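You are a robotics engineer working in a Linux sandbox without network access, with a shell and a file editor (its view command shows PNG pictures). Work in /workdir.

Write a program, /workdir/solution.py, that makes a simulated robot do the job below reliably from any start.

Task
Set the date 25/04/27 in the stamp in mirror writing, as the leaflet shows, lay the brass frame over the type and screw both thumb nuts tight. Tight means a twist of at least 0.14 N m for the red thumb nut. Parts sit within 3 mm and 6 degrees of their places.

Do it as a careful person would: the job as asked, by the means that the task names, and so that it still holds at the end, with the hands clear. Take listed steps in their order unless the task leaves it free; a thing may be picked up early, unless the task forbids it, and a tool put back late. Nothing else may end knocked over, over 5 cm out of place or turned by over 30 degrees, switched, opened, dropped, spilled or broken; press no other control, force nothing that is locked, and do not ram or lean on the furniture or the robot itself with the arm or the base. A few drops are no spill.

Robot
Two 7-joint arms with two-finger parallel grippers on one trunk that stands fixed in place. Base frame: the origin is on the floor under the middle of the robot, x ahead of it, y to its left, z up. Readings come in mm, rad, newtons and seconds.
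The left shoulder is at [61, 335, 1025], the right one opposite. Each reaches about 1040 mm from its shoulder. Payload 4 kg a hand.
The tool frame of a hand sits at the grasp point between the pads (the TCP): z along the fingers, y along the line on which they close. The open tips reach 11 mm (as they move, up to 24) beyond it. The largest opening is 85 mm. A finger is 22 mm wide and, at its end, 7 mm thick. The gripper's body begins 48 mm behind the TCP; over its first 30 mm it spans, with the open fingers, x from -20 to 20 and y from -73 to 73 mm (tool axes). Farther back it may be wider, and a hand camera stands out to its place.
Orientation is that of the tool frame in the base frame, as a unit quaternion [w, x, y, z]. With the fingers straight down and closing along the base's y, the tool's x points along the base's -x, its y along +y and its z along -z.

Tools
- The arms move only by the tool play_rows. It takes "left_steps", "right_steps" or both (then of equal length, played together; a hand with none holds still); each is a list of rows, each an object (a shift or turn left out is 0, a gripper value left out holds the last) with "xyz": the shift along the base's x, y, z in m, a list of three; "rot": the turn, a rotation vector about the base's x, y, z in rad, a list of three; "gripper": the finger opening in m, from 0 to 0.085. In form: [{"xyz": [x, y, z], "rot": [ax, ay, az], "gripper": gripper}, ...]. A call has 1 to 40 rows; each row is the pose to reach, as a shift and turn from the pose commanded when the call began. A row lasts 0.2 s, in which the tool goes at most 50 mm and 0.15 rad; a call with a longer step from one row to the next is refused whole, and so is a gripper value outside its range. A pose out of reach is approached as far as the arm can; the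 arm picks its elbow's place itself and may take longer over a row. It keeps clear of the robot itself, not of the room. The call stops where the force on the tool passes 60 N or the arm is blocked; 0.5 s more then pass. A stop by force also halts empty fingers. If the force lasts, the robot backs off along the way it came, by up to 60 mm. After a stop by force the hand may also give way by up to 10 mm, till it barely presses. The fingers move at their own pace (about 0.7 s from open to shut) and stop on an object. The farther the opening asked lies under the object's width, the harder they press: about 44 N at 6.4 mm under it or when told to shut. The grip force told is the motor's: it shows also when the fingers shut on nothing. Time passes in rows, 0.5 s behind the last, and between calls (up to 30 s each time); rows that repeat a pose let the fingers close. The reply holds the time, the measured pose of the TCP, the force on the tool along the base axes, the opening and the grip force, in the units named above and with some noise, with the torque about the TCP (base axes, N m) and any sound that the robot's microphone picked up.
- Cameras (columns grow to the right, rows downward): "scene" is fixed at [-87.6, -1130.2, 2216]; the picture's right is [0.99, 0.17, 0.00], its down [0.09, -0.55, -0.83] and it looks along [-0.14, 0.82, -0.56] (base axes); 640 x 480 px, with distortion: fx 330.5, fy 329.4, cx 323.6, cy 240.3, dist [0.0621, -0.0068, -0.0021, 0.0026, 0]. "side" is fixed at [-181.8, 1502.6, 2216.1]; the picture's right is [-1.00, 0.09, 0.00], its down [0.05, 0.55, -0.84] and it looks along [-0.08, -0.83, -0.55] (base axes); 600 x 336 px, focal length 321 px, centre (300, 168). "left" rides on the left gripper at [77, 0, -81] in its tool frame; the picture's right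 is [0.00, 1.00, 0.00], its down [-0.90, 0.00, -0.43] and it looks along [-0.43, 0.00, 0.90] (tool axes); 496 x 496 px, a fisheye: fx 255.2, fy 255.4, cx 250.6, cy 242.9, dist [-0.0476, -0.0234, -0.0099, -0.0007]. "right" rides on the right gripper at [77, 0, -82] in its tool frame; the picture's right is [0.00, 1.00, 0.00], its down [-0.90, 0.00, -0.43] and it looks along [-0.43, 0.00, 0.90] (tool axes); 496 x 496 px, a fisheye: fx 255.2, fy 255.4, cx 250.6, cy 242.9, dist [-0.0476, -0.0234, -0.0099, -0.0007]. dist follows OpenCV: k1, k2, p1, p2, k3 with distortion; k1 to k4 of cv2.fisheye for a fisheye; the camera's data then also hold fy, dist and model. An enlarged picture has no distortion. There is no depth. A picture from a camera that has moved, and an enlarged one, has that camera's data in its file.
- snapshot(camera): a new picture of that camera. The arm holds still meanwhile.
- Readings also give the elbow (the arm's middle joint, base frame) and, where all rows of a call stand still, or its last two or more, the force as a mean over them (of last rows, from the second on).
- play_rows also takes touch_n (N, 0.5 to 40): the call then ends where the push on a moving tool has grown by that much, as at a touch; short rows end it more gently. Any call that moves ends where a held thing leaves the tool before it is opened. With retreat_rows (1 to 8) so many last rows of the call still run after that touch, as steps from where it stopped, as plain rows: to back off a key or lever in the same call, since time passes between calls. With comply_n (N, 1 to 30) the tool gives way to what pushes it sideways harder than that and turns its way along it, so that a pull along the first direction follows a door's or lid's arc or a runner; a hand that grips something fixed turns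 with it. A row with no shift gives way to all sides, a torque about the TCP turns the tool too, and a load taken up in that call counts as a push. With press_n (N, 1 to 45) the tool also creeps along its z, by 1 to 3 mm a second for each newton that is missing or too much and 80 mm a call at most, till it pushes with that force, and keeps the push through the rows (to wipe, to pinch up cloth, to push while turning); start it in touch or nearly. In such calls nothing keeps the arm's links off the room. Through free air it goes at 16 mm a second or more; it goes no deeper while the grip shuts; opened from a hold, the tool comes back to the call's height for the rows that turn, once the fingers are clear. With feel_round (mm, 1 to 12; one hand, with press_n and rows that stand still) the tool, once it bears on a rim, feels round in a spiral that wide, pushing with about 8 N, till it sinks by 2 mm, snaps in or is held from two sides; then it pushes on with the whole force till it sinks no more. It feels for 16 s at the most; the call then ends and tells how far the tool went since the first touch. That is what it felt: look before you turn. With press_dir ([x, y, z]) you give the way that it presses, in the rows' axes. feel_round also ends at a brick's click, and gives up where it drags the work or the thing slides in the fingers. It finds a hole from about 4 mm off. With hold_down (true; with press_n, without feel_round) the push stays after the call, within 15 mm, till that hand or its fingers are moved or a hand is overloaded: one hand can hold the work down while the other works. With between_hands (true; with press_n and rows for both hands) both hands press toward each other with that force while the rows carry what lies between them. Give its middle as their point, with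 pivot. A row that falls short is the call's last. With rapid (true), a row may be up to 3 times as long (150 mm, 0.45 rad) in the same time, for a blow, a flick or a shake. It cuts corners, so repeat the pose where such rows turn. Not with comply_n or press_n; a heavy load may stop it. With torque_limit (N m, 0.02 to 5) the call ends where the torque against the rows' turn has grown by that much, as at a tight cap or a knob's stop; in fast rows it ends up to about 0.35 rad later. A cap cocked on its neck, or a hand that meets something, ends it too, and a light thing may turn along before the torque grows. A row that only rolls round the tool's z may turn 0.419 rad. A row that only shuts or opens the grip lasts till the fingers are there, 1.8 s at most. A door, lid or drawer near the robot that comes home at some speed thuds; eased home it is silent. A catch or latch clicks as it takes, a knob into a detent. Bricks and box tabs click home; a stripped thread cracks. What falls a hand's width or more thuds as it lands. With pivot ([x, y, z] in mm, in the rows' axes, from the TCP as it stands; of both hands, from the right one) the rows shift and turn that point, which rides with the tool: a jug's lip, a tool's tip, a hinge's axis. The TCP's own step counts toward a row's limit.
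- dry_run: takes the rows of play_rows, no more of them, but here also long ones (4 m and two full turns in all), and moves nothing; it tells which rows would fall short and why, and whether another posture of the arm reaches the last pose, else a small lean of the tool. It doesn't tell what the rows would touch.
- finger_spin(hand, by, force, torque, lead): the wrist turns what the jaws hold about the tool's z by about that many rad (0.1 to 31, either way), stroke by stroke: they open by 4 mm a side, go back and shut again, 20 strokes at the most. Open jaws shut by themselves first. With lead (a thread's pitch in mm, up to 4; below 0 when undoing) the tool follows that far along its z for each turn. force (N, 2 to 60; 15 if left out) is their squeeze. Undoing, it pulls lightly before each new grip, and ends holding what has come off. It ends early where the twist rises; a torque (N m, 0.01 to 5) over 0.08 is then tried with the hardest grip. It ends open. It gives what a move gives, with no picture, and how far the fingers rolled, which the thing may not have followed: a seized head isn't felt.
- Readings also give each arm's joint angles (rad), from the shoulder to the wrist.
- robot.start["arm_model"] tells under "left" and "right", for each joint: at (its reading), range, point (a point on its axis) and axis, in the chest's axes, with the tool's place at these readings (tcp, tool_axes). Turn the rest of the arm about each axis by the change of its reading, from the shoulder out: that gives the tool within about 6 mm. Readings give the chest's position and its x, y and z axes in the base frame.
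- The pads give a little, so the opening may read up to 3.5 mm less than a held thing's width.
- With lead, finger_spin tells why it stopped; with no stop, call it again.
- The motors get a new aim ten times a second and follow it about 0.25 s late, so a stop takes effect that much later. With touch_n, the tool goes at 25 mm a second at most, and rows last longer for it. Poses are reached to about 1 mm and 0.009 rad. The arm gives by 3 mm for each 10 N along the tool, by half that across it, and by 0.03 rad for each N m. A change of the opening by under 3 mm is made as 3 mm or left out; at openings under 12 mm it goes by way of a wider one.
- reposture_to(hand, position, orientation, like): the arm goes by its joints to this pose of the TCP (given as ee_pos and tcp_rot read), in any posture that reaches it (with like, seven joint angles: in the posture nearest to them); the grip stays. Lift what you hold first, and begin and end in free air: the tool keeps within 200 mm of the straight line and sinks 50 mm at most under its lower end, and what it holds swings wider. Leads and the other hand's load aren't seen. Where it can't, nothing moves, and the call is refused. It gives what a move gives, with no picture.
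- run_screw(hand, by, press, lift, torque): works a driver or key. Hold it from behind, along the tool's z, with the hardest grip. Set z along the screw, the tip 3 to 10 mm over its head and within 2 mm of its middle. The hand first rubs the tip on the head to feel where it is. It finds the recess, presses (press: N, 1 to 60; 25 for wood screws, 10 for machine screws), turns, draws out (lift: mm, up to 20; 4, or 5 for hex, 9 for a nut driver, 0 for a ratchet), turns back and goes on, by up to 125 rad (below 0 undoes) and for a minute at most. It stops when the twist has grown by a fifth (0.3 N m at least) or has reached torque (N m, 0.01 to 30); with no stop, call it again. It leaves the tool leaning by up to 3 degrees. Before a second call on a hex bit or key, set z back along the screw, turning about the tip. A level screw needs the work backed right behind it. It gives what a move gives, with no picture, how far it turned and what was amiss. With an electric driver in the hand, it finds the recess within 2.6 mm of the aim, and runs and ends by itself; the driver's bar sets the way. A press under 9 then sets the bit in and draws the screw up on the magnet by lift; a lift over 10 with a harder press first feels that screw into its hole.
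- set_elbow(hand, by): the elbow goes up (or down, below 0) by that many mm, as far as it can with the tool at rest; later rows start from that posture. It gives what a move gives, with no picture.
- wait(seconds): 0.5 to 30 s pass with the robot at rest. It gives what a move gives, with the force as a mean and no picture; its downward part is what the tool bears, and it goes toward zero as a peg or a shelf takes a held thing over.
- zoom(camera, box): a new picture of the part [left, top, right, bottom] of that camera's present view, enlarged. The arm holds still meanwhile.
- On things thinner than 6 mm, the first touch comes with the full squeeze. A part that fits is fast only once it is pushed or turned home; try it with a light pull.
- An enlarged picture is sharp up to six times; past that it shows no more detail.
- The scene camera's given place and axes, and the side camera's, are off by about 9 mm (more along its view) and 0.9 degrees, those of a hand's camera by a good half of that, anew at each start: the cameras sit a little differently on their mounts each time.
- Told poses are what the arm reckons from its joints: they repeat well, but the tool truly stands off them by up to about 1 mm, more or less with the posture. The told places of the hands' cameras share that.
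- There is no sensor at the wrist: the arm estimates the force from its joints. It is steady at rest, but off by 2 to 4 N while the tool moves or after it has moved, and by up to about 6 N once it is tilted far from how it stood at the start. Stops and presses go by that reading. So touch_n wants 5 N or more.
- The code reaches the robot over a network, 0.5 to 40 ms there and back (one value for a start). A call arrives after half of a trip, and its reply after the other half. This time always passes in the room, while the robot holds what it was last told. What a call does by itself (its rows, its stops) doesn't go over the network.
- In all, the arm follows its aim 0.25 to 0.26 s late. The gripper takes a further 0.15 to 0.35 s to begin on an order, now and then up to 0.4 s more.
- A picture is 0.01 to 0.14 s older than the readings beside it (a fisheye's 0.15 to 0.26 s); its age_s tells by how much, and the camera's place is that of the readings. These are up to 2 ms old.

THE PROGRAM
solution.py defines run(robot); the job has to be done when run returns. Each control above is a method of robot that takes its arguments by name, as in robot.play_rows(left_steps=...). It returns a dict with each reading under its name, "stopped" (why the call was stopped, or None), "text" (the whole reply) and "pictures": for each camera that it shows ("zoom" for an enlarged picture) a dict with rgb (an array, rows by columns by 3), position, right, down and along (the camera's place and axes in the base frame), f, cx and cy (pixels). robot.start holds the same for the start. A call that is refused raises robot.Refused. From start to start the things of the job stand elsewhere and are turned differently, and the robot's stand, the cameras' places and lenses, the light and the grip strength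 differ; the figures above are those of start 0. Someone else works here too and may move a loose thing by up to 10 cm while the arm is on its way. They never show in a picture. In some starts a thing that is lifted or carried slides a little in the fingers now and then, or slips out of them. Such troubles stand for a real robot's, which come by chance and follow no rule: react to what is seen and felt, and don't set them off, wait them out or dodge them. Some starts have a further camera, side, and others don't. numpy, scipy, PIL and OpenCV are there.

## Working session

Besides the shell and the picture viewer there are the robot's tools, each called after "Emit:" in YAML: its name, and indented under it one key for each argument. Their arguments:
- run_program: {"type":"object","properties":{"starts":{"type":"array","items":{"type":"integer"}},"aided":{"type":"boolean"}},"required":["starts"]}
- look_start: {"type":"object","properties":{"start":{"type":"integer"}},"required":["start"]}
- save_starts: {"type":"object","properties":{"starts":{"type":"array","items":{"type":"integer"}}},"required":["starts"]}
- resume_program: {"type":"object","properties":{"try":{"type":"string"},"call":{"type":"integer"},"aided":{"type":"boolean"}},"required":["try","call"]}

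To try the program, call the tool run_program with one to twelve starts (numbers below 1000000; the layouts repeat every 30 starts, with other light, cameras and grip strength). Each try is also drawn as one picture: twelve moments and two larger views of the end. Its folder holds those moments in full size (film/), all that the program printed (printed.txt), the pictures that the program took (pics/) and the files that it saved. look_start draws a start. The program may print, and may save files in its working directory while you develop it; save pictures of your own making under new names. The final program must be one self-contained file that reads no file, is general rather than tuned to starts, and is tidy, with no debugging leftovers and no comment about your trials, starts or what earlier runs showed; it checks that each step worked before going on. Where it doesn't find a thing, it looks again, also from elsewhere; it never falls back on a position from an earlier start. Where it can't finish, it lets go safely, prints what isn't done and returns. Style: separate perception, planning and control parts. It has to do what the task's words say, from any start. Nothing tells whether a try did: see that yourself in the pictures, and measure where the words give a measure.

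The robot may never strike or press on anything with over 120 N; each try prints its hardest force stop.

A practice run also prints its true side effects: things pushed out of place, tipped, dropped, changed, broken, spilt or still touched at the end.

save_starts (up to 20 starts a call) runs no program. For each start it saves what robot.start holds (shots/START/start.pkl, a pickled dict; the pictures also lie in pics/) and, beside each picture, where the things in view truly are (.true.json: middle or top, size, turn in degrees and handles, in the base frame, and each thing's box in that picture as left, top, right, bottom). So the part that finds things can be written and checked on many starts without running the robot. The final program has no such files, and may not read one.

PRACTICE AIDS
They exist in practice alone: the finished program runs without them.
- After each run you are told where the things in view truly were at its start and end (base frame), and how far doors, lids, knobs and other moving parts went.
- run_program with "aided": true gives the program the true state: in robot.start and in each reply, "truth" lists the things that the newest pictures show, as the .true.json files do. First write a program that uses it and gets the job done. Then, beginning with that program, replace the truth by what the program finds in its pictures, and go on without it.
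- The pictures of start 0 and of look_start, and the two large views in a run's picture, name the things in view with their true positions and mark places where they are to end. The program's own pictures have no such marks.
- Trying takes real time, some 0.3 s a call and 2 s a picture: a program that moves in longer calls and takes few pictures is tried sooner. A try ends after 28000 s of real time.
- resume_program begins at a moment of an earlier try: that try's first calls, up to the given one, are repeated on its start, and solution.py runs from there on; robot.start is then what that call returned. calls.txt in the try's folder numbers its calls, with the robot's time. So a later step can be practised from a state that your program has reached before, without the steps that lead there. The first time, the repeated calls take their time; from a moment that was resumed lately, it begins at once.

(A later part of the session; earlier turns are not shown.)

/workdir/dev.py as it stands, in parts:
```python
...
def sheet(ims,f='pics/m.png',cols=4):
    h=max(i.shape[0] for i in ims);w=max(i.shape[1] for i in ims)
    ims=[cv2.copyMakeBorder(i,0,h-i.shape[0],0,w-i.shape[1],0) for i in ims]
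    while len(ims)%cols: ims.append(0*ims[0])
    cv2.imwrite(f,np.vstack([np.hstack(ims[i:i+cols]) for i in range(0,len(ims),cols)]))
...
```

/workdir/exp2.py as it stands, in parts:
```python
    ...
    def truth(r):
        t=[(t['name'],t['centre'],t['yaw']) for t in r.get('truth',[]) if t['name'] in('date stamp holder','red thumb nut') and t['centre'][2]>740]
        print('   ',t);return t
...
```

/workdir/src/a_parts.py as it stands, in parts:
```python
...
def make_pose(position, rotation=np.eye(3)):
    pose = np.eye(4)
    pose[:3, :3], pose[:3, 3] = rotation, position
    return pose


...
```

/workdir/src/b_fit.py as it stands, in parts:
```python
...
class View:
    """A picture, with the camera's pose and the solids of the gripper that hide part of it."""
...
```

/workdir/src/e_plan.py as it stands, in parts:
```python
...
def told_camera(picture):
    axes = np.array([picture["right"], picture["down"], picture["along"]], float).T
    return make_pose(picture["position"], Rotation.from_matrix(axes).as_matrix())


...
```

```bash
cd /workdir && cat src/b_fit.py src/c_find.py
```

```text
# ======================================================================================
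# Perception: pictures, outlines of the parts, and fitting the one to the other
# ======================================================================================

BRIGHT, DARK = (0.58, 0.58, 0.58), (-0.58, -0.58, -0.58)
WHITE, RED, ANY = (0.0, 0.3, 1.0), (0.8, -0.9, -0.3), (0.0, 0.0, 0.0)


class View:
    """A picture, with the camera's pose and the solids of the gripper that hide part of it."""

    def __init__(self, picture, camera, tool, opening):
        self.rgb = picture["rgb"]
        self.lens = picture
        self.camera, self.tool, self.opening = camera, tool, opening
        self.solids = [(tool, gripper_boxes(opening))]

    def project(self, points):
        return project(self.lens, self.camera, points)

    def sees(self, points, solids=(), border=3):
        pixels = self.project(points)
        height, width = self.rgb.shape[:2]
        seen = np.all((pixels > border) & (pixels < [width - 1 - border, height - 1 - border]), axis=1)
        if is_fisheye(self.lens):
            seen &= np.hypot(*(pixels - [self.lens["cx"], self.lens["cy"]]).T) < 0.47 * width
        for pose, boxes in [*self.solids, *solids]:
            seen[seen] = ~blocked(self.camera[:3, 3], points[seen], pose, boxes)
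        return seen

    def pixels_per_mm(self, point):
        return self.lens["f"] / max(20.0, (point - self.camera[:3, 3]) @ self.camera[:3, 2])


def is_fisheye(lens):
    return lens.get("model") == "fisheye"


def project(lens, camera, points):
    x, y, z = ((points - camera[:3, 3]) @ camera[:3, :3]).T
    if is_fisheye(lens):
        radius = np.hypot(x, y) + 1e-9
        angle = np.minimum(np.arctan2(radius, z), 1.3)
        scale = angle * np.polyval([*lens["dist"][::-1], 1.0], angle ** 2) / radius
    else:
        scale = 1.0 / np.maximum(z, 1e-3)
    return np.stack([lens["cx"] + lens["f"] * x * scale,
                     lens["cy"] + lens.get("fy", lens["f"]) * y * scale], axis=1)


def blocked(eye, points, pose, boxes):
    """Which of the points lie behind one of the boxes (given in the axes of `pose`)."""
    inverse = np.linalg.inv(pose)
    start = transform(inverse, eye)
    rays = transform(inverse, points) - start
    rays[np.abs(rays) < 1e-9] = 1e-9
    hidden = np.zeros(len(points), bool)
    for low, high in boxes:
        first, second = (np.array(low) - start) / rays, (np.array(high) - start) / rays
        enter, leave = np.minimum(first, second).max(axis=1), np.maximum(first, second).min(axis=1)
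        hidden |= (enter < leave) & (enter < 1.0) & (leave > 0.0)
    return hidden


def gripper_boxes(opening):
    half, tip = opening / 2, tip_length(opening)
    right = [((-11.5, half - 0.2, tip - 38), (11.5, half + 7.5, tip - 1)),
             ((-9, half + 6, tip - 40), (9, half + 17, tip - 7)),
             ((-21, half + 1, tip - 56), (21, half + 30, tip - 37)),
             ((-21, half / 2, -62), (21, 76, tip - 50))]
    left = [((low[0], -high[1], low[2]), (high[0], -low[1], high[2])) for low, high in right]
    return right + left + [((-40, -45, -140), (40, 45, -56))]


class Outline:
    """A part's edges as samples. Each knows its direction and the colour of the face that it bounds."""

    def __init__(self, boxes=()):
        self.boxes = list(boxes)
        self.points, self.tangents, self.inward, self.colours, self.walls = (np.zeros((0, 3)) for _ in range(5))

    def add(self, points, tangents, inward, colour, wall):
        """Where a `wall` of the face's own colour is in sight below an edge, its foot is the edge."""
        for name, values in (("points", points), ("tangents", tangents), ("inward", inward),
                             ("colours", colour), ("walls", -wall * UP)):
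            setattr(self, name, np.vstack([getattr(self, name), np.broadcast_to(values, points.shape)]))

    def line(self, start, end, count, inward=UP, colour=ANY, wall=0.0):
        start, end = np.array(start, float), np.array(end, float)
        shares = (np.arange(count)[:, None] + 1.0) / (count + 1)
        self.add(start + (end - start) * shares, (end - start) / np.linalg.norm(end - start), inward, colour, wall)

    def rectangle(self, centre, half, counts, colour=ANY, wall=0.0):
        (x, y, z), (a, b) = centre, half
        for side in (-1, 1):
            self.line((x - a, y + side * b, z), (x + a, y + side * b, z), counts[0], (0, -side, 0), colour, wall)
            self.line((x + side * a, y - b, z), (x + side * a, y + b, z), counts[1], (-side, 0, 0), colour, wall)

    def circle(self, centre, radius, count, colour=ANY, wall=0.0):
        angles = np.linspace(0, 2 * np.pi, count, endpoint=False)
        outward = np.stack([np.cos(angles), np.sin(angles), 0 * angles], axis=1)
        self.add(centre + radius * outward, np.cross(UP, outward), -outward, colour, wall)

    def seen_from(self, eye):
        """The samples' places for a camera at `eye`, in the part's axes."""
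        facing = np.sum((eye - self.points) * self.inward, axis=1) < 0
        return self.points + self.walls * facing[:, None]


def finger_outline(opening):
    outline, tip = Outline(), tip_length(opening)
    for side in (-1, 1):
        face, out = side * (opening / 2 + 0.1), np.array([0, side, 0])
        rubber, back = face + side * 1.4, face + side * 6.4
        outline.line((11, rubber, tip - 38), (11, rubber, tip - 5), 14, out, BRIGHT)
        outline.line((11, back, tip - 37), (11, back, tip - 14), 10, -out, BRIGHT)
        outline.line((11, rubber, tip - 37.7), (11, back, tip - 37.7), 5)
        outline.line((10, face, tip - 2.35), (10, back, tip - 2.35), 6, -UP)
        outline.line((-11, face, tip - 30), (-11, face, tip - 5), 10, (1, 0, 0), DARK)
        outline.line((-6, face, tip), (6, face, tip), 5, -UP, DARK)
    return outline


def holder_outline():
    outline = Outline([((x - 3.5, -3.5, 0.5), (x + 3.5, 3.5, STUD_HEIGHT - 1.5)) for x in (-STUD_X, STUD_X)])
    outline.rectangle((0, 0, 0), (102.84, 18.77), (40, 10))
    for index in range(len(DATE)):
        outline.rectangle((pocket_x(index), 0, 0), POCKET_HALF, (3, 5), DARK)
    for x in (-STUD_X, STUD_X):
        outline.circle((x, 0, STUD_HEIGHT), 2.0, 10)
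    return outline


def type_outline():
    (a, b), foot = STEM_HALF, FOOT_HALF[1]
    outline = Outline([((0.6 - a, 0.6 - b, -STEM_HEIGHT), (a - 0.6, b - 0.6, -0.6)),
                       ((0.6 - a, 0.6 - foot, 0.6 - TYPE_HEIGHT), (a - 0.6, foot - 0.6, -0.6 - STEM_HEIGHT))])
    outline.rectangle((0, 0, 0), (6.95, 8.4), (7, 8), WHITE, wall=0.8)
    for side in (-1, 1):
        x, bottom = side * (a - 0.1), 0.4 - TYPE_HEIGHT
        outline.line((x, -foot, bottom), (x, foot, bottom), 10)
        for y in (0.2 - foot, foot - 0.2):
            outline.line((x, y, bottom), (x, y, -STEM_HEIGHT), 6)
    return outline


def frame_outline():
    (a, b), (c, d), low = FRAME_HALF, WINDOW_HALF, 0.6 - FRAME_THICKNESS
    outline = Outline([((0.6 - a, d + 0.6, low), (a - 0.6, b - 0.7, -0.6)),
                       ((0.6 - a, 0.7 - b, low), (a - 0.6, -d - 0.6, -0.6)),
                       ((c + 0.6, -d - 1, low), (a - 0.7, d + 1, -0.6)),
                       ((0.7 - a, -d - 1, low), (-c - 0.6, d + 1, -0.6))])
    outline.rectangle((0, 0, 0), (103.7, 17.75), (44, 10))
    outline.rectangle((0, 0, 0), WINDOW_HALF, (30, 6))
    for x in (-STUD_X, STUD_X):
        outline.circle((x, 0, 0), 3.75, 16)
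    return outline


def nut_outline():
    outline = Outline()
    outline.circle((0, 0, 0), 10.45, 28, RED, wall=NUT_HEIGHT - 0.7)
    outline.circle((0, 0, 0), 5.2, 18)
    outline.circle((0, 0, 0), 3.27, 14, DARK)
    return outline


HOLDER, TYPE, FRAME, NUT = holder_outline(), type_outline(), frame_outline(), nut_outline()


class EdgeSearch:
    """How strong an edge one picture shows at each distance from the expected edges of a part."""

    def __init__(self, view, outline, pose, reach, solids):
        local = outline.seen_from(transform(np.linalg.inv(pose), view.camera[:3, 3]))
        points = transform(pose, local)
        seen = view.sees(points, [*solids, (pose, outline.boxes)])
        points, local = points[seen], local[seen]
        self.count = len(points)
        if not self.count:
            return
        self.scale = view.pixels_per_mm(points.mean(axis=0))
        pixels = view.project(points)

        def pixel_motion(directions):
            return (view.project(points + 0.01 * directions @ pose[:3, :3].T) - pixels) / 0.01

        along = pixel_motion(outline.tangents[seen])
        along /= np.linalg.norm(along, axis=1, keepdims=True) + 1e-9
        normal = np.stack([-along[:, 1], along[:, 0]], axis=1)
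        normal *= np.where(np.sum(normal * pixel_motion(outline.inward[seen]), axis=1) < 0, -1, 1)[:, None]
        by_shift = np.stack([np.sum(normal * pixel_motion(axis), axis=1) for axis in np.eye(3)], axis=1)
        self.jacobian = np.hstack([by_shift, np.cross(local, by_shift)])

        span = max(2.5, reach * self.scale)
        self.step = max(0.4, span / 40)
        offsets = np.arange(-np.ceil(span / self.step) - 1, np.ceil(span / self.step) + 1.5) * self.step
        blur = max(0.9, 0.7 * self.step)
        image = cv2.GaussianBlur(np.sqrt(view.rgb.astype(np.float32) + 4), (0, 0), blur)
        values = 0.0
        for aside in np.array([-1, 0, 1]) * np.clip(0.25 * self.scale, 0.7, 2.0):
            grid = (pixels + aside * along)[:, None] + offsets[:, None] * normal[:, None]
            values = values + cv2.remap(image, grid.astype(np.float32), None, cv2.INTER_LINEAR,
                                        borderMode=cv2.BORDER_REPLICATE) / 3
        slope = (values[:, 2:] - values[:, :-2]) * blur / self.step
        colours = outline.colours[seen]
        strength = np.where(colours.any(axis=1)[:, None], np.einsum("nmc,nc->nm", slope, colours).clip(0),
                            np.linalg.norm(slope, axis=2))
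        self.offsets, self.raw = offsets[1:-1], strength
        self.strength = strength / (strength + 1.0)

    def support(self, deltas):
        """The summed edge strength under the outline after each of these nudges."""
        columns = np.rint((deltas @ self.jacobian.T - self.offsets[0]) / self.step).astype(int)
        inside = (columns >= 0) & (columns < len(self.offsets))
        return (self.strength[np.arange(self.count), columns * inside] * inside).sum(axis=1)

    def nearest(self, width):
        """Each sample's offset to the best edge near it, in pixels, and that edge's strength."""
        raw, rows = self.raw, np.arange(self.count)
        peaks = (raw[:, 1:-1] >= raw[:, :-2]) & (raw[:, 1:-1] > raw[:, 2:])
        scores = peaks * self.strength[:, 1:-1] * np.exp(-0.5 * (self.offsets[1:-1] / width) ** 2)
        best = scores.argmax(axis=1) + 1
        before, here, after = (raw[rows, best + k] for k in (-1, 0, 1))
        between = np.clip(0.5 * (after - before) / (2 * here - before - after + 1e-9), -0.5, 0.5)
        return self.offsets[best] + between * self.step, self.strength[rows, best] * (scores.max(axis=1) > 0)


class Fit:
    """A fitted pose, the share of the visible samples that found their edge, and their number."""

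    def __init__(self, pose, quality, count):
        self.pose, self.quality, self.count = pose, quality, count


def edge_searches(views, outline, pose, reach, solids):
    searches = [EdgeSearch(view, outline, pose, reach, solids) for view in views]
    return [search for search in searches if search.count]


def sweep_pose(views, outline, pose, ranges, solids=()):
    """Tries a grid of nudges within `ranges` and returns the pose whose edges are best supported."""
    ranges = np.array(ranges, float)
    size = np.linalg.norm(outline.points, axis=1).max()
    extents = ranges * [1, 1, 1, size, size, size]
    searches = edge_searches(views, outline, pose, np.linalg.norm(extents) + 0.5, solids)
    step = max(0.15, (np.prod(2 * extents[extents > 0]) / 6000) ** (1 / np.count_nonzero(extents)))
    axes = [np.linspace(-limit, limit, 2 * int(np.ceil(extent / step)) + 1) for limit, extent in zip(ranges, extents)]
    deltas = np.stack(np.meshgrid(*axes), axis=-1).reshape(-1, 6)
    if not searches:
        return pose
    return pose @ nudge(deltas[sum(search.support(deltas) for search in searches).argmax()])


def fit_pose(views, outline, pose, freedom, solids=(), prior=None, widths=(0.8, 0.5, 0.3, 0.2, 0.2)):
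    """Draws the outline onto the edges in the pictures; `freedom` is the prior's spread per axis."""
    prior = pose if prior is None else prior
    stiffness = 1.0 / np.maximum(freedom, [1e-4, 1e-4, 1e-4, 1e-7, 1e-7, 1e-7]) ** 2
    quality, count = 0.0, 0
    for width in widths:
        matrix, vector, hits = np.diag(stiffness), stiffness * difference(pose, prior), []
        for search in edge_searches(views, outline, pose, 2.5 * width, solids):
            pixels = max(1.0, width * search.scale)
            offsets, strength = search.nearest(pixels)
            noise = np.hypot(0.6, 0.1 * search.scale)
            weights = strength / (1 + (1.5 * offsets / pixels) ** 2) ** 2 / noise ** 2
            matrix += search.jacobian.T @ (weights[:, None] * search.jacobian)
            vector += search.jacobian.T @ (weights * offsets)
            hits.extend((strength > 0.2) & (np.abs(offsets) < max(0.8, 0.3 * search.scale)))
        if not hits:
            break
        pose = pose @ nudge(np.linalg.solve(matrix, vector))
        quality, count = float(np.mean(hits)), len(hits)
    return Fit(pose, quality, count)


# ======================================================================================
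# Perception: finding the mat and the parts on it
# ======================================================================================

class TopView:
    """Pictures redrawn on a level plane. Columns run along the x of `pose`, rows against its y."""

    def __init__(self, views, pose, half, step):
        self.pose, self.step = pose, step
        self.middle = np.floor(np.array(half) / step)
        columns, rows = np.meshgrid(*(np.arange(2 * count + 1) for count in self.middle))
        points = self.place(np.stack([columns.ravel(), rows.ravel()], axis=1))
        self.rgb = np.zeros((*rows.shape, 3), np.float32)
        nearest = np.full(rows.shape, np.inf)
        for view in views:
            distance = np.where(view.sees(points), np.linalg.norm(points - view.camera[:3, 3], axis=1), np.inf)
            better = distance.reshape(rows.shape) < nearest
            nearest[better] = distance.reshape(rows.shape)[better]
            blur = max(0.3, 0.35 * step * view.pixels_per_mm(pose[:3, 3]))
            pixels = view.project(points).reshape(*rows.shape, 2).astype(np.float32)
            picture = cv2.GaussianBlur(view.rgb.astype(np.float32), (0, 0), min(blur, 3.0))
            self.rgb[better] = cv2.remap(picture, pixels, None, cv2.INTER_LINEAR)[better]
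        self.seen = np.isfinite(nearest)

    def place(self, pixels):
        flat = (np.asarray(pixels, float) - self.middle) * [self.step, -self.step]
        return transform(self.pose, np.concatenate([flat, np.zeros_like(flat[..., :1])], axis=-1))

    def pixel(self, points):
        return transform(np.linalg.inv(self.pose), points)[..., :2] / [self.step, -self.step] + self.middle


def tints(rgb):
    """How much greener than red, and than blue, each pixel is, whatever its brightness."""
    logs = np.log(rgb + 8.0)
    return logs[..., 1] - logs[..., 0], logs[..., 1] - logs[..., 2]


def disc(radius):
    return cv2.getStructuringElement(cv2.MORPH_ELLIPSE, (2 * int(radius) + 1,) * 2)


def mat_mask(top):
    """The pixels that show the green mat, judged against the neutral surfaces in the same picture."""
    over_red, over_blue = tints(cv2.GaussianBlur(top.rgb, (0, 0), 1.0))
    pale = top.seen & (top.rgb[..., 1] > 50) & (np.abs(over_red - over_blue) < 0.3)
    if not pale.any():
        return pale
    green = over_red + over_blue
    neutral, greenest = np.percentile(green[pale], [20, 97])
    mask = pale & (green > neutral + max(0.045, 0.55 * (greenest - neutral))) & (green < greenest + 0.1)
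    return cv2.morphologyEx(mask.astype(np.uint8), cv2.MORPH_OPEN, disc(8 / top.step)) > 0


def shape_mask(step, yaw, half, hole=(0, 0)):
    """A rectangle with a rectangular hole, turned by `yaw`, as weights that add up to one."""
    count = int(np.hypot(*half) / step) + 1
    right, up = np.meshgrid(np.arange(-count, count + 1) * step, np.arange(count, -count - 1, -1) * step)
    x, y = np.abs(right * np.cos(yaw) + up * np.sin(yaw)), np.abs(up * np.cos(yaw) - right * np.sin(yaw))
    inside, cut = (np.clip(np.minimum(a - x, b - y) / step + 0.5, 0, 1) for a, b in (half, hole))
    mask = inside - cut * (hole[0] > 0)
    return (mask / mask.sum()).astype(np.float32)


def match_shape(top, terms, yaw_step, count=1, apart=40.0):
    """The best places, as (score, pose), for a pattern whose terms are (weight, map, half, hole)."""
    best = np.full(top.seen.shape, -np.inf, np.float32)
    yaws = np.zeros_like(best)
    for yaw in np.arange(0, np.pi, yaw_step):
        score = sum(weight * cv2.filter2D(values.astype(np.float32), -1, shape_mask(top.step, yaw, half, hole),
                                          borderType=cv2.BORDER_CONSTANT)
                    for weight, values, half, hole in terms)
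        yaws[score > best] = yaw
        best = np.maximum(best, score)
    found = []
    for _ in range(count):
        _, score, _, pixel = cv2.minMaxLoc(best)
        found.append((score, level_pose(top.place(pixel), yaw_of(top.pose) + yaws[pixel[::-1]])))
        cv2.circle(best, pixel, int(apart / top.step), -1e6, -1)
    return found


def facing(pose, yaw):
    """The pose of a part that looks the same from both ends, with its x nearest to `yaw`."""
    return pose if abs(wrap(yaw_of(pose) - yaw)) <= np.pi / 2 else pose @ level_pose([0, 0, 0], np.pi)


def find_mat(views):
    """The pose of the mat's free part: x to the right along its front edge, y away from the robot."""
    tops = [TopView([view], level_pose([500, 0, TABLE_HEIGHT]), (600, 1000), 6.0) for view in views]
    green = np.any([mat_mask(top) for top in tops], axis=0)
    wider = (MAT_HALF[0] + 50, MAT_HALF[1] + 50)
    score, pose = match_shape(tops[0], [(1, green, MAT_HALF, (0, 0)), (-1, green, wider, MAT_HALF)], 0.03)[0]
    return facing(pose, np.arctan2(pose[1, 3], pose[0, 3]) - np.pi / 2) if score > 0.2 else None
```

```bash
cd /workdir && cat src/e_plan.py src/f_control.py src/z_devtap.py
```

```text
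# ======================================================================================
# Planning
# ======================================================================================

WRIST_TO_TCP = 309.5
ARM_REACH = 728.0         # shoulder to wrist, a little short of the stretched arm


def shoulder_of(start, side):
    point = start["arm_model"][side]["point"]
    return np.array([point[0][0], point[0][1], point[1][2]]) + start["chest position"]


def told_camera(picture):
    axes = np.array([picture["right"], picture["down"], picture["along"]], float).T
    return make_pose(picture["position"], Rotation.from_matrix(axes).as_matrix())


def zoom_box(lens, camera, points):
    pixels = project(lens, camera, points)
    middle = (pixels.min(axis=0) + pixels.max(axis=0)) / 2
    half = np.maximum(np.ptp(pixels, axis=0) / 2, 30)
    size = np.array(lens["rgb"].shape[1::-1])
    return [int(value) for value in np.r_[np.clip(middle - half, 0, size - 20), np.clip(middle + half, 20, size)]]


def tool_pose(position, yaw, lean=(0.0, 0.0, 0.0)):
    """Fingers down, the camera looking along `yaw`, then turned by the rotation vector `lean`."""
    return make_pose(position, turn(lean) @ turn(UP * yaw) @ FINGERS_DOWN)


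def yaw_and_lean(tool):
    axis = np.cross(-UP, tool[:3, 2])
    lean = axis * np.arctan2(np.linalg.norm(axis), -tool[2, 2]) / max(np.linalg.norm(axis), 1e-9)
    return yaw_of(turn(-lean) @ tool[:3, :3] @ FINGERS_DOWN), lean


def bearing(shoulder, position):
    return np.arctan2(position[1] - shoulder[1], position[0] - shoulder[0])


def winding_for(shoulder, position, yaw):
    """About how far the last joint is from the middle of its range with the tool at this yaw."""
    return wrap(yaw - bearing(shoulder, position) - np.pi)


def plan_leg(shoulder, here, there, winding, pace):
    """Poses along a straight line; the tool turns the way round that the last joint allows."""
    (yaw, lean), (end_yaw, end_lean) = yaw_and_lean(here), yaw_and_lean(there)
    start, end = here[:3, 3], there[:3, 3]
    winding += wrap(winding_for(shoulder, start, yaw) - winding)
    swing = wrap(bearing(shoulder, end) - bearing(shoulder, start))
    spin = wrap(end_yaw - yaw)
    if abs(winding + spin - swing) > max(np.pi, abs(winding) + 0.2):
        spin -= 2 * np.pi * np.sign(winding + spin - swing)
    count = int(np.ceil(max(np.linalg.norm(end - start) / pace,
                            (abs(spin) + np.linalg.norm(end_lean - lean)) / TURN_PER_ROW, 1)))
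    poses = [tool_pose(start + (end - start) * share, yaw + spin * share, lean + (end_lean - lean) * share)
             for share in np.arange(1, count + 1) / count]
    return poses, winding + spin - swing


def split_path(start, poses):
    """Cuts a path into calls whose rows are few enough and turn less than half a turn."""
    parts = [[]]
    for pose in poses:
        if len(parts[-1]) == ROWS_PER_CALL or np.linalg.norm(difference(start, pose)[3:]) > 2.9:
            start = parts[-1][-1]
            parts.append([])
        parts[-1].append(pose)
    return parts


def overreach(shoulder, tool):
    """By how much the wrist would lie beyond the arm's reach with the tool at this pose."""
    return np.linalg.norm(tool[:3, 3] - WRIST_TO_TCP * tool[:3, 2] - shoulder) - ARM_REACH


def within_reach(shoulder, tool, spare=12.0):
    """The pose, drawn toward the shoulder as far as the arm needs."""
    back = -2.0 * heading(bearing(shoulder, tool[:3, 3]))
    for _ in range(200):
        if overreach(shoulder, tool) <= -spare:
            break
        tool = shifted(tool, back)
    return tool


def box_distance(pose, half, points):
    """How far points lie outside a rectangle on the table; below 0 inside it."""
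    beyond = np.abs(transform(np.linalg.inv(pose), points)[..., :2]) - half
    return np.linalg.norm(beyond.clip(0), axis=-1) + beyond.max(axis=-1).clip(None, 0)


def parking_path(shoulder, tool, mat):
    """Draws the idle hand in, then swings it outward until it is well clear of the mat."""
    start, yaw, path = bearing(shoulder, tool[:3, 3]), yaw_and_lean(tool)[0], []
    for swing in np.sign(shoulder[1]) * np.arange(0.0, 1.7, 0.2):
        position = shoulder + 300 * heading(start + swing) + 50 * UP
        path.append(tool_pose(position, yaw + swing))
        if box_distance(mat, MAT_HALF, position) > 370:
            break
    return path


def survey_poses(shoulder, mat):
    return [within_reach(shoulder, tool_pose(transform(mat, [x, -60, 210]), yaw_of(mat))) for x in (-150, 40, 230)]


# ======================================================================================
# Control: one arm, its fingers and its camera
# ======================================================================================

ROWS_PER_CALL = 40
TURN_PER_ROW = 0.14


class Arm:
    def __init__(self, robot, side):
        self.robot, self.side = robot, side
        self.reading = robot.start
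        self.lens = robot.start["pictures"][side]
        self.shoulder = shoulder_of(robot.start, side)
        self.mount = np.linalg.inv(self.tool) @ told_camera(self.lens)
        self.told_mount = self.mount
        self.aim = self.tool

    # ---- readings

    def read(self, name):
        return self.reading[f"{self.side}_{name}"]

    @property
    def tool(self):
        w, x, y, z = self.read("tcp_rot")
        return make_pose(self.read("ee_pos"), Rotation.from_quat([x, y, z, w]).as_matrix())

    @property
    def opening(self):
        return self.read("gripper_width")

    @property
    def winding(self):
        """How far the last joint has turned the tool from the middle of its range, about the upward axis."""
        return self.read("joint angles")[6] * (1 if self.side == "right" else -1)

    # ---- pictures

    def view_of(self, picture):
        rotation = told_camera(picture)[:3, :3] @ self.told_mount[:3, :3].T
        tool = make_pose(self.tool[:3, 3], rotation)
        return View(picture, tool @ self.mount, tool, self.opening)

    def snapshot(self):
        return self.view_of(self.robot.snapshot(camera=self.side)["pictures"][self.side])

    def zoom(self, points):
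        """An enlarged picture that shows these points."""
        box = zoom_box(self.lens, self.tool @ self.mount, np.array(points))
        return self.view_of(self.robot.zoom(camera=self.side, box=box)["pictures"]["zoom"])

    # ---- motion

    def play(self, poses, fingers=None, **options):
        """Plays the poses as one call's rows and tells why the arm stopped early, or None.

        Rows count from the commanded pose, which `aim` keeps track of. `fingers` maps rows to openings.
        """
        start = self.aim
        rows = [{"xyz": ((pose[:3, 3] - start[:3, 3]) / 1000).tolist(),
                 "rot": turn_vector(pose[:3, :3] @ start[:3, :3].T).tolist()} for pose in poses]
        for row, opening in (fingers or {}).items():
            rows[row]["gripper"] = float(opening) / 1000
        self.reading = self.robot.play_rows(**{f"{self.side}_steps": rows}, **options)
        stopped = self.reading["stopped"]
        if not stopped:
            self.aim = poses[-1]
        elif "row's line" in self.reading["text"]:
            way = poses[-1][:3, 3] - start[:3, 3]
            self.aim = shifted(start, way * ((self.tool - start)[:3, 3] @ way) / (way @ way))
        else:
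            self.aim = self.tool
        return stopped

    def follow(self, waypoints, opening=None, pace=40.0, rest=2, **options):
        """Goes straight from waypoint to waypoint and rests at the last, so that pictures are true."""
        here, winding, poses = self.aim, self.winding, []
        for there in waypoints:
            leg, winding = plan_leg(self.shoulder, here, there, winding, pace)
            poses += leg + [there]
            here = there
        for part in split_path(self.aim, poses[:-1] + [here] * rest):
            stopped = self.play(part, None if opening is None else {0: opening}, **options)
            if stopped:
                return stopped
            opening = None
        return None

    def move(self, *waypoints, **options):
        """A move through free air; where it ends shows how well the commanded pose is known."""
        for _ in range(3):
            stopped = self.follow(waypoints, **options)
            if stopped:
                raise Trouble(f"the arm was stopped: {stopped}")
            error = difference(self.aim, self.tool)
            if np.linalg.norm(error[:3]) < 2.5 and np.linalg.norm(error[3:]) < 0.025:
                self.aim = self.aim @ nudge(0.15 * error)
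                return
            self.aim, waypoints = self.tool, waypoints[-1:]
        raise Trouble("the arm did not get to its goal")

    def lower(self, height, force=5.0, pace=1.5):
        """Sinks straight to this TCP height; tells whether it met something on the way."""
        goal = shifted(self.aim, UP * (height - self.aim[2, 3]))
        return self.follow([goal], pace=pace, rest=0, touch_n=force) is not None

    def set_fingers(self, opening):
        self.play([self.aim], {0: opening})




class Tap:
    """development only: logs every call and pickles the replies"""
    def __init__(s, robot):
        s.r=robot; s.start=robot.start; s.Refused=robot.Refused; s.log=[('start',{},robot.start)]
    def __getattr__(s, name):
        f=getattr(s.r,name)
        def call(**k):
            o=f(**k); s.log.append((name,k,o))
            side='left' if 'left_steps' in k else 'right' if 'right_steps' in k else k.get('hand',getattr(s,'side','left'))
            s.side=side
            if name not in('zoom','snapshot','dry_run'):
                extra=[l for l in o['text'].split('\n') if not l.startswith(('time_s','left_','right_','chest','left joints allow','right joints allow'))]
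                print(f"  #{len(s.log)-1} t={o['time_s']} {name} {({a:(len(b) if 'steps' in a else b) for a,b in k.items()})} p={o[side+'_ee_pos']} F={o[side+'_wrist_force']} T={o[side+'_ft_torque']} w={o[side+'_gripper_width']} g={o[side+'_gripper_force']} j={np.round(o[side+'_joint angles'],2).tolist()} {' '.join(extra)}")
            else: print(f"  #{len(s.log)-1} {name} {k if name!='dry_run' else o['text']}")
            return o
        return call
def show(p): return np.r_[p[:3,3],np.degrees(Rotation.from_matrix(p[:3,:3]).as_euler('xyz'))].round(2)
_run=run
def run(robot):
    import pickle
    np.set_printoptions(suppress=True,linewidth=200,precision=2)
    t=Tap(robot)
    try: _run(t)
    finally: pickle.dump(t.log,open('log.pkl','wb'))
```

```bash
cd /workdir && cat exp1.py exp3.py dev.py lay2.py lay.py
```

```text
def run(robot):
    T=robot.start['truth']
    arm=Arm(robot,'left')
    def tp(name,k=0):
        t=[t for t in T if t['name']==name][k]
        return level_pose([*t['centre'][:2],t['foot_top_z'][1]],np.radians(t['yaw']))
    H=tp('date stamp holder');H[2,3]=753.6
    arm.move(tool_pose(H[:3,3]+80*UP+[0,0,60],yaw_of(H)),tool_pose(H[:3,3]+80*UP,yaw_of(H)))
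    o=finger_outline(arm.opening)
    V=[arm.zoom(transform(arm.tool,box_corners((-17,s*36,-32),(17,s*55,17)))) for s in (-1,1)]
    for v in V:v.solids=[]
    p=sweep_pose(V,o,V[0].tool,[10,10,10,0,0,0]);p=sweep_pose(V,o,p,[2,2,2,0,0,0])
    f=fit_pose(V,o,p,[10,10,10,.012,.012,.012],prior=V[0].tool,widths=(.8,.6,.4,.3,.2,.15,.15))
    print('cal',show(np.linalg.inv(V[0].tool)@f.pose),f.quality)
    arm.mount=np.linalg.inv(f.pose)@V[0].tool@arm.mount
    v=arm.zoom(transform(H,box_corners((-110,-25,0),(110,25,0))))
    f=fit_pose([v],HOLDER,sweep_pose([v],HOLDER,H,[3,3,0,0,0,.03]),[3,3,3,0,0,.05]);H=f.pose;print('holder',show(H),f.quality)
    table=H[2,3]-HOLDER_HEIGHT
    names=[('two',0),('five',0),('slash',0),('zero',0),('four',0),('slash',1),('two',1),('seven',0)]
    for i,(n,k) in enumerate(names):
        P=tp(n+' type',k);P[2,3]=table+39
        G=tool_pose(transform(P,[-2.5,0,tip_length(17)-14]),yaw_of(P))
        arm.move(shifted(arm.tool,UP*max(0,830-arm.tool[2,3])),shifted(G,50*UP),shifted(G,22*UP),opening=30)
        v=arm.zoom(transform(P,box_corners((-14,-18,-31),(14,18,0))))
        f=fit_pose([v],TYPE,sweep_pose([v],TYPE,P,[2.5,2.5,0,0,0,0]),[3,3,.3,0,0,.05]);P=f.pose;print('type',n,show(P),f.quality)
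        G=tool_pose(transform(P,[-2.5,0,tip_length(17)-14]),yaw_of(P))
        arm.move(G,pace=8,rest=1);arm.set_fingers(0)
        held=np.linalg.inv(arm.tool)@P;held[1,3]=0
        S=H@make_pose([pocket_x(i),0,TYPE_HEIGHT])
        arm.move(shifted(arm.tool,50*UP),shifted(S,25*UP)@np.linalg.inv(held),shifted(S,7*UP)@np.linalg.inv(held),pace=25)
        v=arm.zoom(np.r_[transform(S,box_corners((-45,-22,-38),(0,22,-38))),transform(S,box_corners((-7,-12,7),(12,12,7)))])
        p=sweep_pose([v],TYPE,v.tool@held,[2,0,0,0,0,0])
        f=fit_pose([v],TYPE,p,[2,.2,.3,.002,.005,.003],prior=v.tool@held);held2=np.linalg.inv(v.tool)@f.pose
        print('held',show(held),show(held2),f.quality)
        sol=[(f.pose,TYPE.boxes)]
        f=fit_pose([v],HOLDER,sweep_pose([v],HOLDER,H,[2,2,0,0,0,0],sol),[2,2,.3,0,0,.005],sol,prior=H);H=f.pose;print('holder',show(H),f.quality,f.count)
        S=H@make_pose([pocket_x(i),0,TYPE_HEIGHT])@np.linalg.inv(held2)
        print('goal',show(S))
        arm.move(shifted(S,4*UP),rest=1);arm.move(shifted(S,2*UP),rest=1);arm.settle(shifted(S,2*UP))
        print('lower',arm.lower(S[2,3]-(16 if i<2 else 13)),arm.tool[2,3]-S[2,3])
        arm.set_fingers(26)
        arm.move(shifted(arm.tool,35*UP),pace=15)
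        P=H@make_pose([pocket_x(i),0,18])
        v=arm.zoom(transform(P,box_corners((-40,-22,-18),(14,22,0))))
        f=fit_pose([v],TYPE,sweep_pose([v],TYPE,P,[1.5,1.5,0,0,0,0]),[1,1,2,0,0,.05],[(H,[((-104,-22,-30),(104,22,0))])]);print('seated',show(np.linalg.inv(H)@f.pose),f.quality)
    F=tp('brass clamp frame')
    G=tool_pose(transform(F,[0,0,tip_length(36)-7]),yaw_of(F))
    arm.move(shifted(arm.tool,30*UP),shifted(G,80*UP),shifted(G,40*UP),opening=52)
    v=arm.zoom(transform(F,box_corners((-108,-24,0),(60,24,0))))
    f=fit_pose([v],FRAME,sweep_pose([v],FRAME,F,[2,2,0,0,0,.02]),[3,3,1,0,0,.05]);F=f.pose;print('frame',show(F),f.quality)
    G=tool_pose(transform(F,[0,0,tip_length(36)-7]),yaw_of(F))
    arm.move(G,pace=10);arm.settle(G,.3);arm.set_fingers(0)
    held=np.linalg.inv(arm.tool)@F
    S=H@make_pose([0,0,5+18+8]);side=H[:3,1]*-40
    arm.move(shifted(arm.tool,60*UP),shifted(S,side+12*UP)@np.linalg.inv(held),shifted(S,side)@np.linalg.inv(held),pace=25)
    v=arm.zoom(np.r_[transform(H,box_corners((-108,-24,0),(0,24,18))),transform(arm.tool@held,box_corners((-108,-22,0),(0,22,0)))])
    f=fit_pose([v],FRAME,sweep_pose([v],FRAME,v.tool@held,[2,1,0,0,0,.01]),[2,.5,.5,.01,.02,.01]);held2=np.linalg.inv(v.tool)@f.pose;print('held',show(held),show(held2),f.quality)
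    sol=[(f.pose,FRAME.boxes),(H,[((-71,-9,0),(71,9,19))])]
    f=fit_pose([v],HOLDER,sweep_pose([v],HOLDER,H,[2,2,0,0,0,0],sol),[2,2,.3,0,0,.005],sol,prior=H);H=f.pose;print('holder',show(H),f.quality,f.count)
    S=H@make_pose([0,0,5])@np.linalg.inv(held2)
    arm.move(shifted(S,26*UP),pace=15);arm.move(shifted(S,22*UP));arm.settle(shifted(S,21.5*UP))
    arm.zoom(transform(H,box_corners((-108,-24,23),(30,24,23))))
    print('lower',arm.lower(S[2,3]),arm.tool[2,3]-S[2,3])
    arm.move(shifted(arm.tool,1*UP))
    arm.set_fingers(46)
    arm.move(shifted(arm.tool,60*UP),pace=15)
    v=arm.zoom(transform(H,box_corners((-108,-24,0),(108,24,18))))
    F=H@make_pose([0,0,5]);f=fit_pose([v],FRAME,sweep_pose([v],FRAME,F,[1,1,2,0,0,0]),[1,1,2,0.01,0.01,.01],[(H,[((-71,-9,0),(71,9,19))])]);print('frame laid',show(np.linalg.inv(H)@f.pose),f.quality)
    N=tp('red thumb nut',0);yaw=yaw_of(H)
    G=tool_pose(N[:3,3]+UP*(tip_length(21)-9),yaw)
    arm.move(shifted(G,80*UP),shifted(G,25*UP),opening=36)
    v=arm.zoom(transform(N,box_corners((-18,-18,-12),(18,18,0))))
    f=fit_pose([v],NUT,sweep_pose([v],NUT,N,[2.5,2.5,0,0,0,0]),[3,3,.3,0,0,0]);N=f.pose;print('nut',show(N),f.quality)
    G=tool_pose(N[:3,3]+UP*(tip_length(21)-9),yaw)
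    arm.move(G,pace=8);arm.settle(G);arm.set_fingers(0)
    held=np.linalg.inv(arm.tool)@N
    S=tool_pose(transform(H,[STUD_X,0,STUD_HEIGHT+3+tip_length(21)]),yaw)
    arm.move(shifted(arm.tool,70*UP),shifted(S,15*UP),shifted(S,6*UP),pace=25)
    v=arm.zoom(transform(arm.tool@held,box_corners((-25,-25,-30),(25,25,0))))
    f=fit_pose([v],NUT,sweep_pose([v],NUT,v.tool@held,[2,2,0,0,0,0]),[3,3,.3,0,0,0]);print('held',show(held),show(np.linalg.inv(v.tool)@f.pose),f.quality)
    print('goal',show(S))
    arm.move(shifted(S,3*UP));arm.settle(shifted(S,2*UP))
    print('lower',arm.lower(S[2,3]-10,pace=.7),arm.tool[2,3]-S[2,3])
    arm.zoom(transform(arm.tool@held,box_corners((-25,-25,-30),(25,25,0))))
    arm.reading=robot.finger_spin(hand='left',by=6.28,lead=1.0)
    print(arm.reading['text'])
    arm.zoom(transform(arm.tool@held,box_corners((-25,-25,-30),(25,25,0))))
def run(robot):
    arms=[Arm(robot,s) for s in('left','right')]
    mat=find_mat([a.view_of(a.lens) for a in arms])
    arm,idle=sorted(arms,key=lambda a:np.linalg.norm(a.shoulder-mat[:3,3]))
    print('ARM',arm.side,show(mat))
    idle.move(*parking_path(idle.shoulder,idle.tool,mat))
    T={}
    for k,p in enumerate(survey_poses(arm.shoulder,mat)):
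        arm.move(p)
        r=robot.snapshot(camera=arm.side)
        for t in r['truth']:T[t['name'],tuple(t['centre'])]=t
        if k==1: V=[arm.zoom(transform(arm.tool,box_corners((-17,s*36,-32),(17,s*55,17)))) for s in (-1,1)]
    def tp(name):
        return [facing(level_pose([*t['centre'][:2],t['foot_top_z'][1]],np.radians(t['yaw'])),yaw_of(mat)) for t in T.values() if t['name']==name]
    def look(P,back,up,pts):
        arm.move(within_reach(arm.shoulder,tool_pose(transform(P,[back,0,up]),yaw_of(P))))
        arm.zoom(transform(P,pts))
    for P in tp('brass clamp frame'): look(P,0,90,box_corners((-115,-30,0),(115,30,0)))
    for P in tp('red thumb nut'): 
        P=level_pose(P[:3,3],yaw_of(mat));look(P,0,90,box_corners((-30,-30,0),(30,30,0)))
    for P in tp('date stamp holder'): P[2,3]=753.6;look(P,0,80,box_corners((-115,-30,0),(115,30,0)))
    R=[t for t in T.values() if t['name'] in('zero type','four type','five type')]
    c={t['name']:np.array(t['centre']) for t in R};yaw=np.radians(R[0]['yaw'])
    P=level_pose(c['five type']+(c['four type']-c['zero type'])/2+(c['zero type']-c['five type'])/2+15*UP,yaw)
    look(P,50,130,box_corners((-125,-60,0),(125,60,0)))
    arm.zoom(transform(P,box_corners((-125,-60,0),(10,60,0))));arm.zoom(transform(P,box_corners((-10,-60,0),(125,60,0))))
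    for r in (715,720,725,730,735,740):
        g=tool_pose(arm.shoulder*[1,1,0]+r*heading(bearing(arm.shoulder,mat[:3,3]))+795*UP,yaw_of(mat))
        robot.dry_run(**{arm.side+'_steps':[{'xyz':((g-arm.aim)[:3,3]/1000).tolist()}]})
import numpy as np,pickle,cv2,glob,sys
np.set_printoptions(suppress=True,linewidth=200,precision=2)
for f in sorted(glob.glob('/workdir/src/[a-h]_*.py')): exec(compile(open(f).read(),f,'exec'))
def told(p): return make_pose(p['position'],np.array([p['right'],p['down'],p['along']]).T)
def zview(n,run,opening=85.2,corr=np.eye(4)):
    d=pickle.load(open(f'{run}/z_{n}.pkl','rb'));tool=make_pose(d['p'],d['R'])
    return View(d['pic'],tool@corr@np.linalg.inv(tool)@told(d['pic']),tool,opening)
def overlay(view,items,sc=1):
    im=cv2.resize(view.rgb[...,::-1],None,fx=sc,fy=sc,interpolation=cv2.INTER_CUBIC)
    for k,(o,pose,*sol) in enumerate(items):
        P=transform(pose,o.seen_from(transform(np.linalg.inv(pose),view.camera[:3,3])));s=view.sees(P,[(pose,o.boxes),*sol])
        for p in view.project(P[s]): cv2.circle(im,tuple(int(v) for v in ((p+.5)*sc-.5)*16),18,[(0,0,255),(255,0,0),(0,255,0),(255,0,255)][k%4],-1,cv2.LINE_AA,4)
    return im
def sheet(ims,f='pics/m.png',cols=4):
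    h=max(i.shape[0] for i in ims);w=max(i.shape[1] for i in ims)
    ims=[cv2.copyMakeBorder(i,0,h-i.shape[0],0,w-i.shape[1],0) for i in ims]
    while len(ims)%cols: ims.append(0*ims[0])
    cv2.imwrite(f,np.vstack([np.hstack(ims[i:i+cols]) for i in range(0,len(ims),cols)]))
def show(p): return np.r_[p[:3,3],np.degrees(Rotation.from_matrix(p[:3,:3]).as_euler('xyz'))]
from dev import *
from lay import truth
def start(s): return pickle.load(open(f'shots/{s}/start.pkl','rb'))
def sview(d,side):
    w,x,y,z=d[side+'_tcp_rot'];tool=make_pose(d[side+'_ee_pos'],Rotation.from_quat([x,y,z,w]).as_matrix())
    return View(d['pictures'][side],told_camera(d['pictures'][side]),tool,85)
if __name__=='__main__':
  ims=[]
  for s in map(int,sys.argv[1:]):
    d=start(s)
    ims.append(np.hstack([d['pictures'][k]['rgb'][...,::-1] for k in('left','right')]).copy());cv2.putText(ims[-1],str(s),(10,30),0,1,(0,255,255),2)
  sheet(ims,cols=2)
import pickle,json,glob,numpy as np,cv2
from explib import fish
def truth(s):
    th={}
    for f in glob.glob(f'shots/{s}/pics/*.true.json'):
        for t in json.load(open(f))['things']: th[(t['name'],tuple(t['centre']))]=t
    return list(th.values())
if __name__=='__main__':
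  ims=[]
  for s in [0,1,2,8,14,15,21,25,27,6,23,3]:
    d=pickle.load(open(f'shots/{s}/start.pkl','rb'));T=truth(s)
    c=np.mean([t['centre'] for t in T if t['name'].endswith('type')],0)
    h='left' if c[1]>0 else 'right';sh=(60,330 if c[1]>0 else -330)
    x0=1000 ;y0=650 if c[1]>0 else 100
    if s==3:y0=900;x0=800
    X,Y=np.meshgrid(x0-np.arange(330)*2.,y0-np.arange(480)*2.,indexing='ij')
    P=np.stack([X,Y,0*X+720],-1).reshape(-1,3)
    out=[]
    for k in ('left','right'):
        cam=d['pictures'][k];u=fish(cam,P).reshape(330,480,2).astype('f4')
        out.append(cv2.remap(cam['rgb'],u[...,0],u[...,1],cv2.INTER_LINEAR))
    dl=np.hypot(X-d['left_ee_pos'][0],Y-d['left_ee_pos'][1])<np.hypot(X-d['right_ee_pos'][0],Y-d['right_ee_pos'][1])
    a,b=np.where(dl[...,None],out[0],out[1]),np.where(dl[...,None],out[1],out[0])
    im=np.ascontiguousarray(np.where((a.max(2)<45)[...,None],b,a)[...,::-1])
    px=lambda p:(int((y0-p[1])/2),int((x0-p[0])/2))
    cv2.circle(im,px(sh),360,(255,0,0),1)
    for x in range(400,1000,100): cv2.putText(im,str(x),(0,px((x,0))[1]+4),0,.35,(0,255,255));cv2.line(im,(25,px((x,0))[1]),(480,px((x,0))[1]),(90,90,90))
    for t in T:
        if 'size' in t:
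            b=cv2.boxPoints(((t['centre'][0],t['centre'][1]),tuple(t['size'][:2]),t['yaw']))
            cv2.polylines(im,[np.array([px(p) for p in b])],True,(255,0,255))
    cv2.putText(im,str(s),(40,20),0,.7,(0,255,255),2);ims.append(im)
  cv2.imwrite('pics/m.png',np.vstack([np.hstack(ims[i:i+4]) for i in range(0,12,4)]))
```

```bash
cd /workdir && cat > ld.py <<'E'
from dev import *
import os
def rd(o,side):
    w,x,y,z=o[side+'_tcp_rot'];return make_pose(o[side+'_ee_pos'],Rotation.from_quat([x,y,z,w]).as_matrix())
def load(run):
    L=pickle.load(open(f'runs/{run}/log.pkl','rb'));out=[];truth={}
    last=L[0][2];st=last
    for i,(n,k,o) in enumerate(L):
        for t in (o.get('truth') or []): truth[t['name'],tuple(t['centre'])]=t
        if n in('snapshot','zoom'):
            side=k['camera'];pic=o['pictures']['zoom' if n=='zoom' else side]
            tm=np.linalg.inv(rd(st,side))@told_camera(st['pictures'][side])
            tool=make_pose(rd(last,side)[:3,3],told_camera(pic)[:3,:3]@tm[:3,:3].T)
            v=View(pic,tool@tm,tool,last[side+'_gripper_width']);v.idx=i;v.kind=n;v.side=side;out.append(v)
        elif n!='dry_run': last=o
    return L,out,list(truth.values())
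RUNS=[f'010_start{s}' for s in (30,31,33,36,39,42,44,45,47,50,53,57)]
E
python3 -c "
from ld import *
ims=[]
for r in RUNS[:12:3]:
    L,V,T=load(r);print(r,[(v.kind,v.rgb.shape) for v in V])
    ims+=[v.rgb[...,::-1] for v in V[:3]]
sheet(ims,cols=3)
for t in T:print(t)
"
```

```text
010_start30 [('snapshot', (496, 496, 3)), ('snapshot', (496, 496, 3)), ('zoom', (496, 496, 3)), ('zoom', (496, 496, 3)), ('snapshot', (496, 496, 3)), ('zoom', (496, 496, 3)), ('zoom', (496, 496, 3)), ('zoom', (496, 496, 3)), ('zoom', (496, 496, 3)), ('zoom', (496, 496, 3)), ('zoom', (496, 496, 3)), ('zoom', (496, 496, 3))]
010_start36 [('snapshot', (496, 496, 3)), ('snapshot', (496, 496, 3)), ('zoom', (496, 496, 3)), ('zoom', (496, 496, 3)), ('snapshot', (496, 496, 3)), ('zoom', (496, 496, 3)), ('zoom', (496, 496, 3)), ('zoom', (496, 496, 3)), ('zoom', (496, 496, 3)), ('zoom', (496, 496, 3)), ('zoom', (496, 496, 3)), ('zoom', (496, 496, 3))]
010_start44 [('snapshot', (496, 496, 3)), ('snapshot', (496, 496, 3)), ('zoom', (496, 496, 3)), ('zoom', (496, 496, 3)), ('snapshot', (496, 496, 3)), ('zoom', (496, 496, 3)), ('zoom', (496, 496, 3)), ('zoom', (496, 496, 3)), ('zoom', (496, 496, 3)), ('zoom', (496, 496, 3)), ('zoom', (496, 496, 3)), ('zoom', (496, 496, 3))]
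010_start50 [('snapshot', (496, 496, 3)), ('snapshot', (496, 496, 3)), ('zoom', (496, 496, 3)), ('zoom', (496, 496, 3)), ('snapshot', (496, 496, 3)), ('zoom', (496, 496, 3)), ('zoom', (496, 496, 3)), ('zoom', (496, 496, 3)), ('zoom', (496, 496, 3)), ('zoom', (496, 496, 3)), ('zoom', (496, 496, 3)), ('zoom', (496, 496, 3))]
{'name': 'date stamp holder', 'centre': [660.0, -379.0, 745.0], 'size': [208.0, 44.0, 51.0], 'yaw': -143.0, 'tilt': 0, 'foot_top_z': [720.0, 771.0]}
{'name': 'zero type', 'centre': [678.0, -192.0, 744.0], 'size': [14.0, 23.0, 32.0], 'yaw': -130.0, 'tilt': 0, 'foot_top_z': [728.0, 760.0]}
{'name': 'two type', 'centre': [629.0, -251.0, 744.0], 'size': [14.0, 23.0, 32.0], 'yaw': -130.0, 'tilt': 0, 'foot_top_z': [728.0, 760.0]}
{'name': 'two type', 'centre': [605.0, -280.0, 744.0], 'size': [14.0, 23.0, 32.0], 'yaw': -130.0, 'tilt': 0, 'foot_top_z': [728.0, 760.0]}
{'name': 'four type', 'centre': [557.0, -339.0, 744.0], 'size': [14.0, 23.0, 32.0], 'yaw': -130.0, 'tilt': 0, 'foot_top_z': [728.0, 760.0]}
{'name': 'five type', 'centre': [635.0, -157.0, 744.0], 'size': [14.0, 23.0, 32.0], 'yaw': -130.0, 'tilt': 0, 'foot_top_z': [728.0, 760.0]}
{'name': 'seven type', 'centre': [611.0, -186.0, 744.0], 'size': [14.0, 23.0, 32.0], 'yaw': -130.0, 'tilt': 0, 'foot_top_z': [728.0, 760.0]}
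{'name': 'slash type', 'centre': [562.0, -245.0, 744.0], 'size': [14.0, 23.0, 32.0], 'yaw': -130.0, 'tilt': 0, 'foot_top_z': [728.0, 760.0]}
{'name': 'slash type', 'centre': [538.0, -274.0, 744.0], 'size': [14.0, 23.0, 32.0], 'yaw': -130.0, 'tilt': 0, 'foot_top_z': [728.0, 760.0]}
{'name': 'brass clamp frame', 'centre': [399.0, -430.0, 732.0], 'size': [208.0, 36.0, 5.0], 'yaw': -128.0, 'tilt': 0, 'foot_top_z': [730.0, 735.0]}
{'name': 'red thumb nut', 'centre': [368.0, -372.0, 726.0], 'size': [21.0, 21.0, 12.0], 'yaw': 26.0, 'tilt': 0, 'foot_top_z': [720.0, 732.0]}
{'name': 'red thumb nut', 'centre': [565.0, -476.0, 726.0], 'size': [21.0, 21.0, 12.0], 'yaw': -8.0, 'tilt': 0, 'foot_top_z': [720.0, 732.0]}
{'name': 'drinking water tap', 'centre': [449.0, 138.0, 807.0], 'handles': [[440.0, 129.0, 811.0]], 'moves': 'turns', 'axis': [0.71, -0.71, 0.0], 'pivot': [465.0, 153.0, 807.0], 'now': 0.0, 'shut_open': [0.0, 25.0]}
{'name': 'mailer leaflet', 'centre': [475.0, -821.0, 853.0], 'size': [420.0, 193.0, 265.0], 'yaw': 45.0, 'tilt': 0, 'foot_top_z': [720.0, 985.0]}
{'name': 'frame rest', 'centre': [399.0, -430.0, 725.0], 'size': [128.0, 50.0, 10.0], 'yaw': -128.0, 'tilt': 0, 'foot_top_z': [720.0, 730.0]}
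{'name': 'eight type', 'centre': [586.0, -215.0, 744.0], 'size': [14.0, 23.0, 32.0], 'yaw': -130.0, 'tilt': 0, 'foot_top_z': [728.0, 760.0]}
{'name': 'mango pouch', 'centre': [279.0, 419.0, 902.0], 'size': [105.0, 45.0, 165.0], 'yaw': -43.0, 'tilt': 0, 'foot_top_z': [820.0, 985.0]}
{'name': 'three type', 'centre': [581.0, -310.0, 744.0], 'size': [14.0, 23.0, 32.0], 'yaw': -130.0, 'tilt': 0, 'foot_top_z': [728.0, 760.0]}
{'name': 'type rack', 'centre': [596.0, -248.0, 726.0], 'size': [236.0, 108.0, 12.0], 'yaw': -130.0, 'tilt': 0, 'foot_top_z': [720.0, 732.0]}
{'name': 'one type', 'centre': [654.0, -222.0, 744.0], 'size': [14.0, 23.0, 32.0], 'yaw': -130.0, 'tilt': 0, 'foot_top_z': [728.0, 760.0]}
{'name': 'date stamp leaflet', 'centre': [784.0, -529.0, 853.0], 'size': [420.0, 193.0, 265.0], 'yaw': -135.0, 'tilt': 0, 'foot_top_z': [720.0, 985.0]}
```

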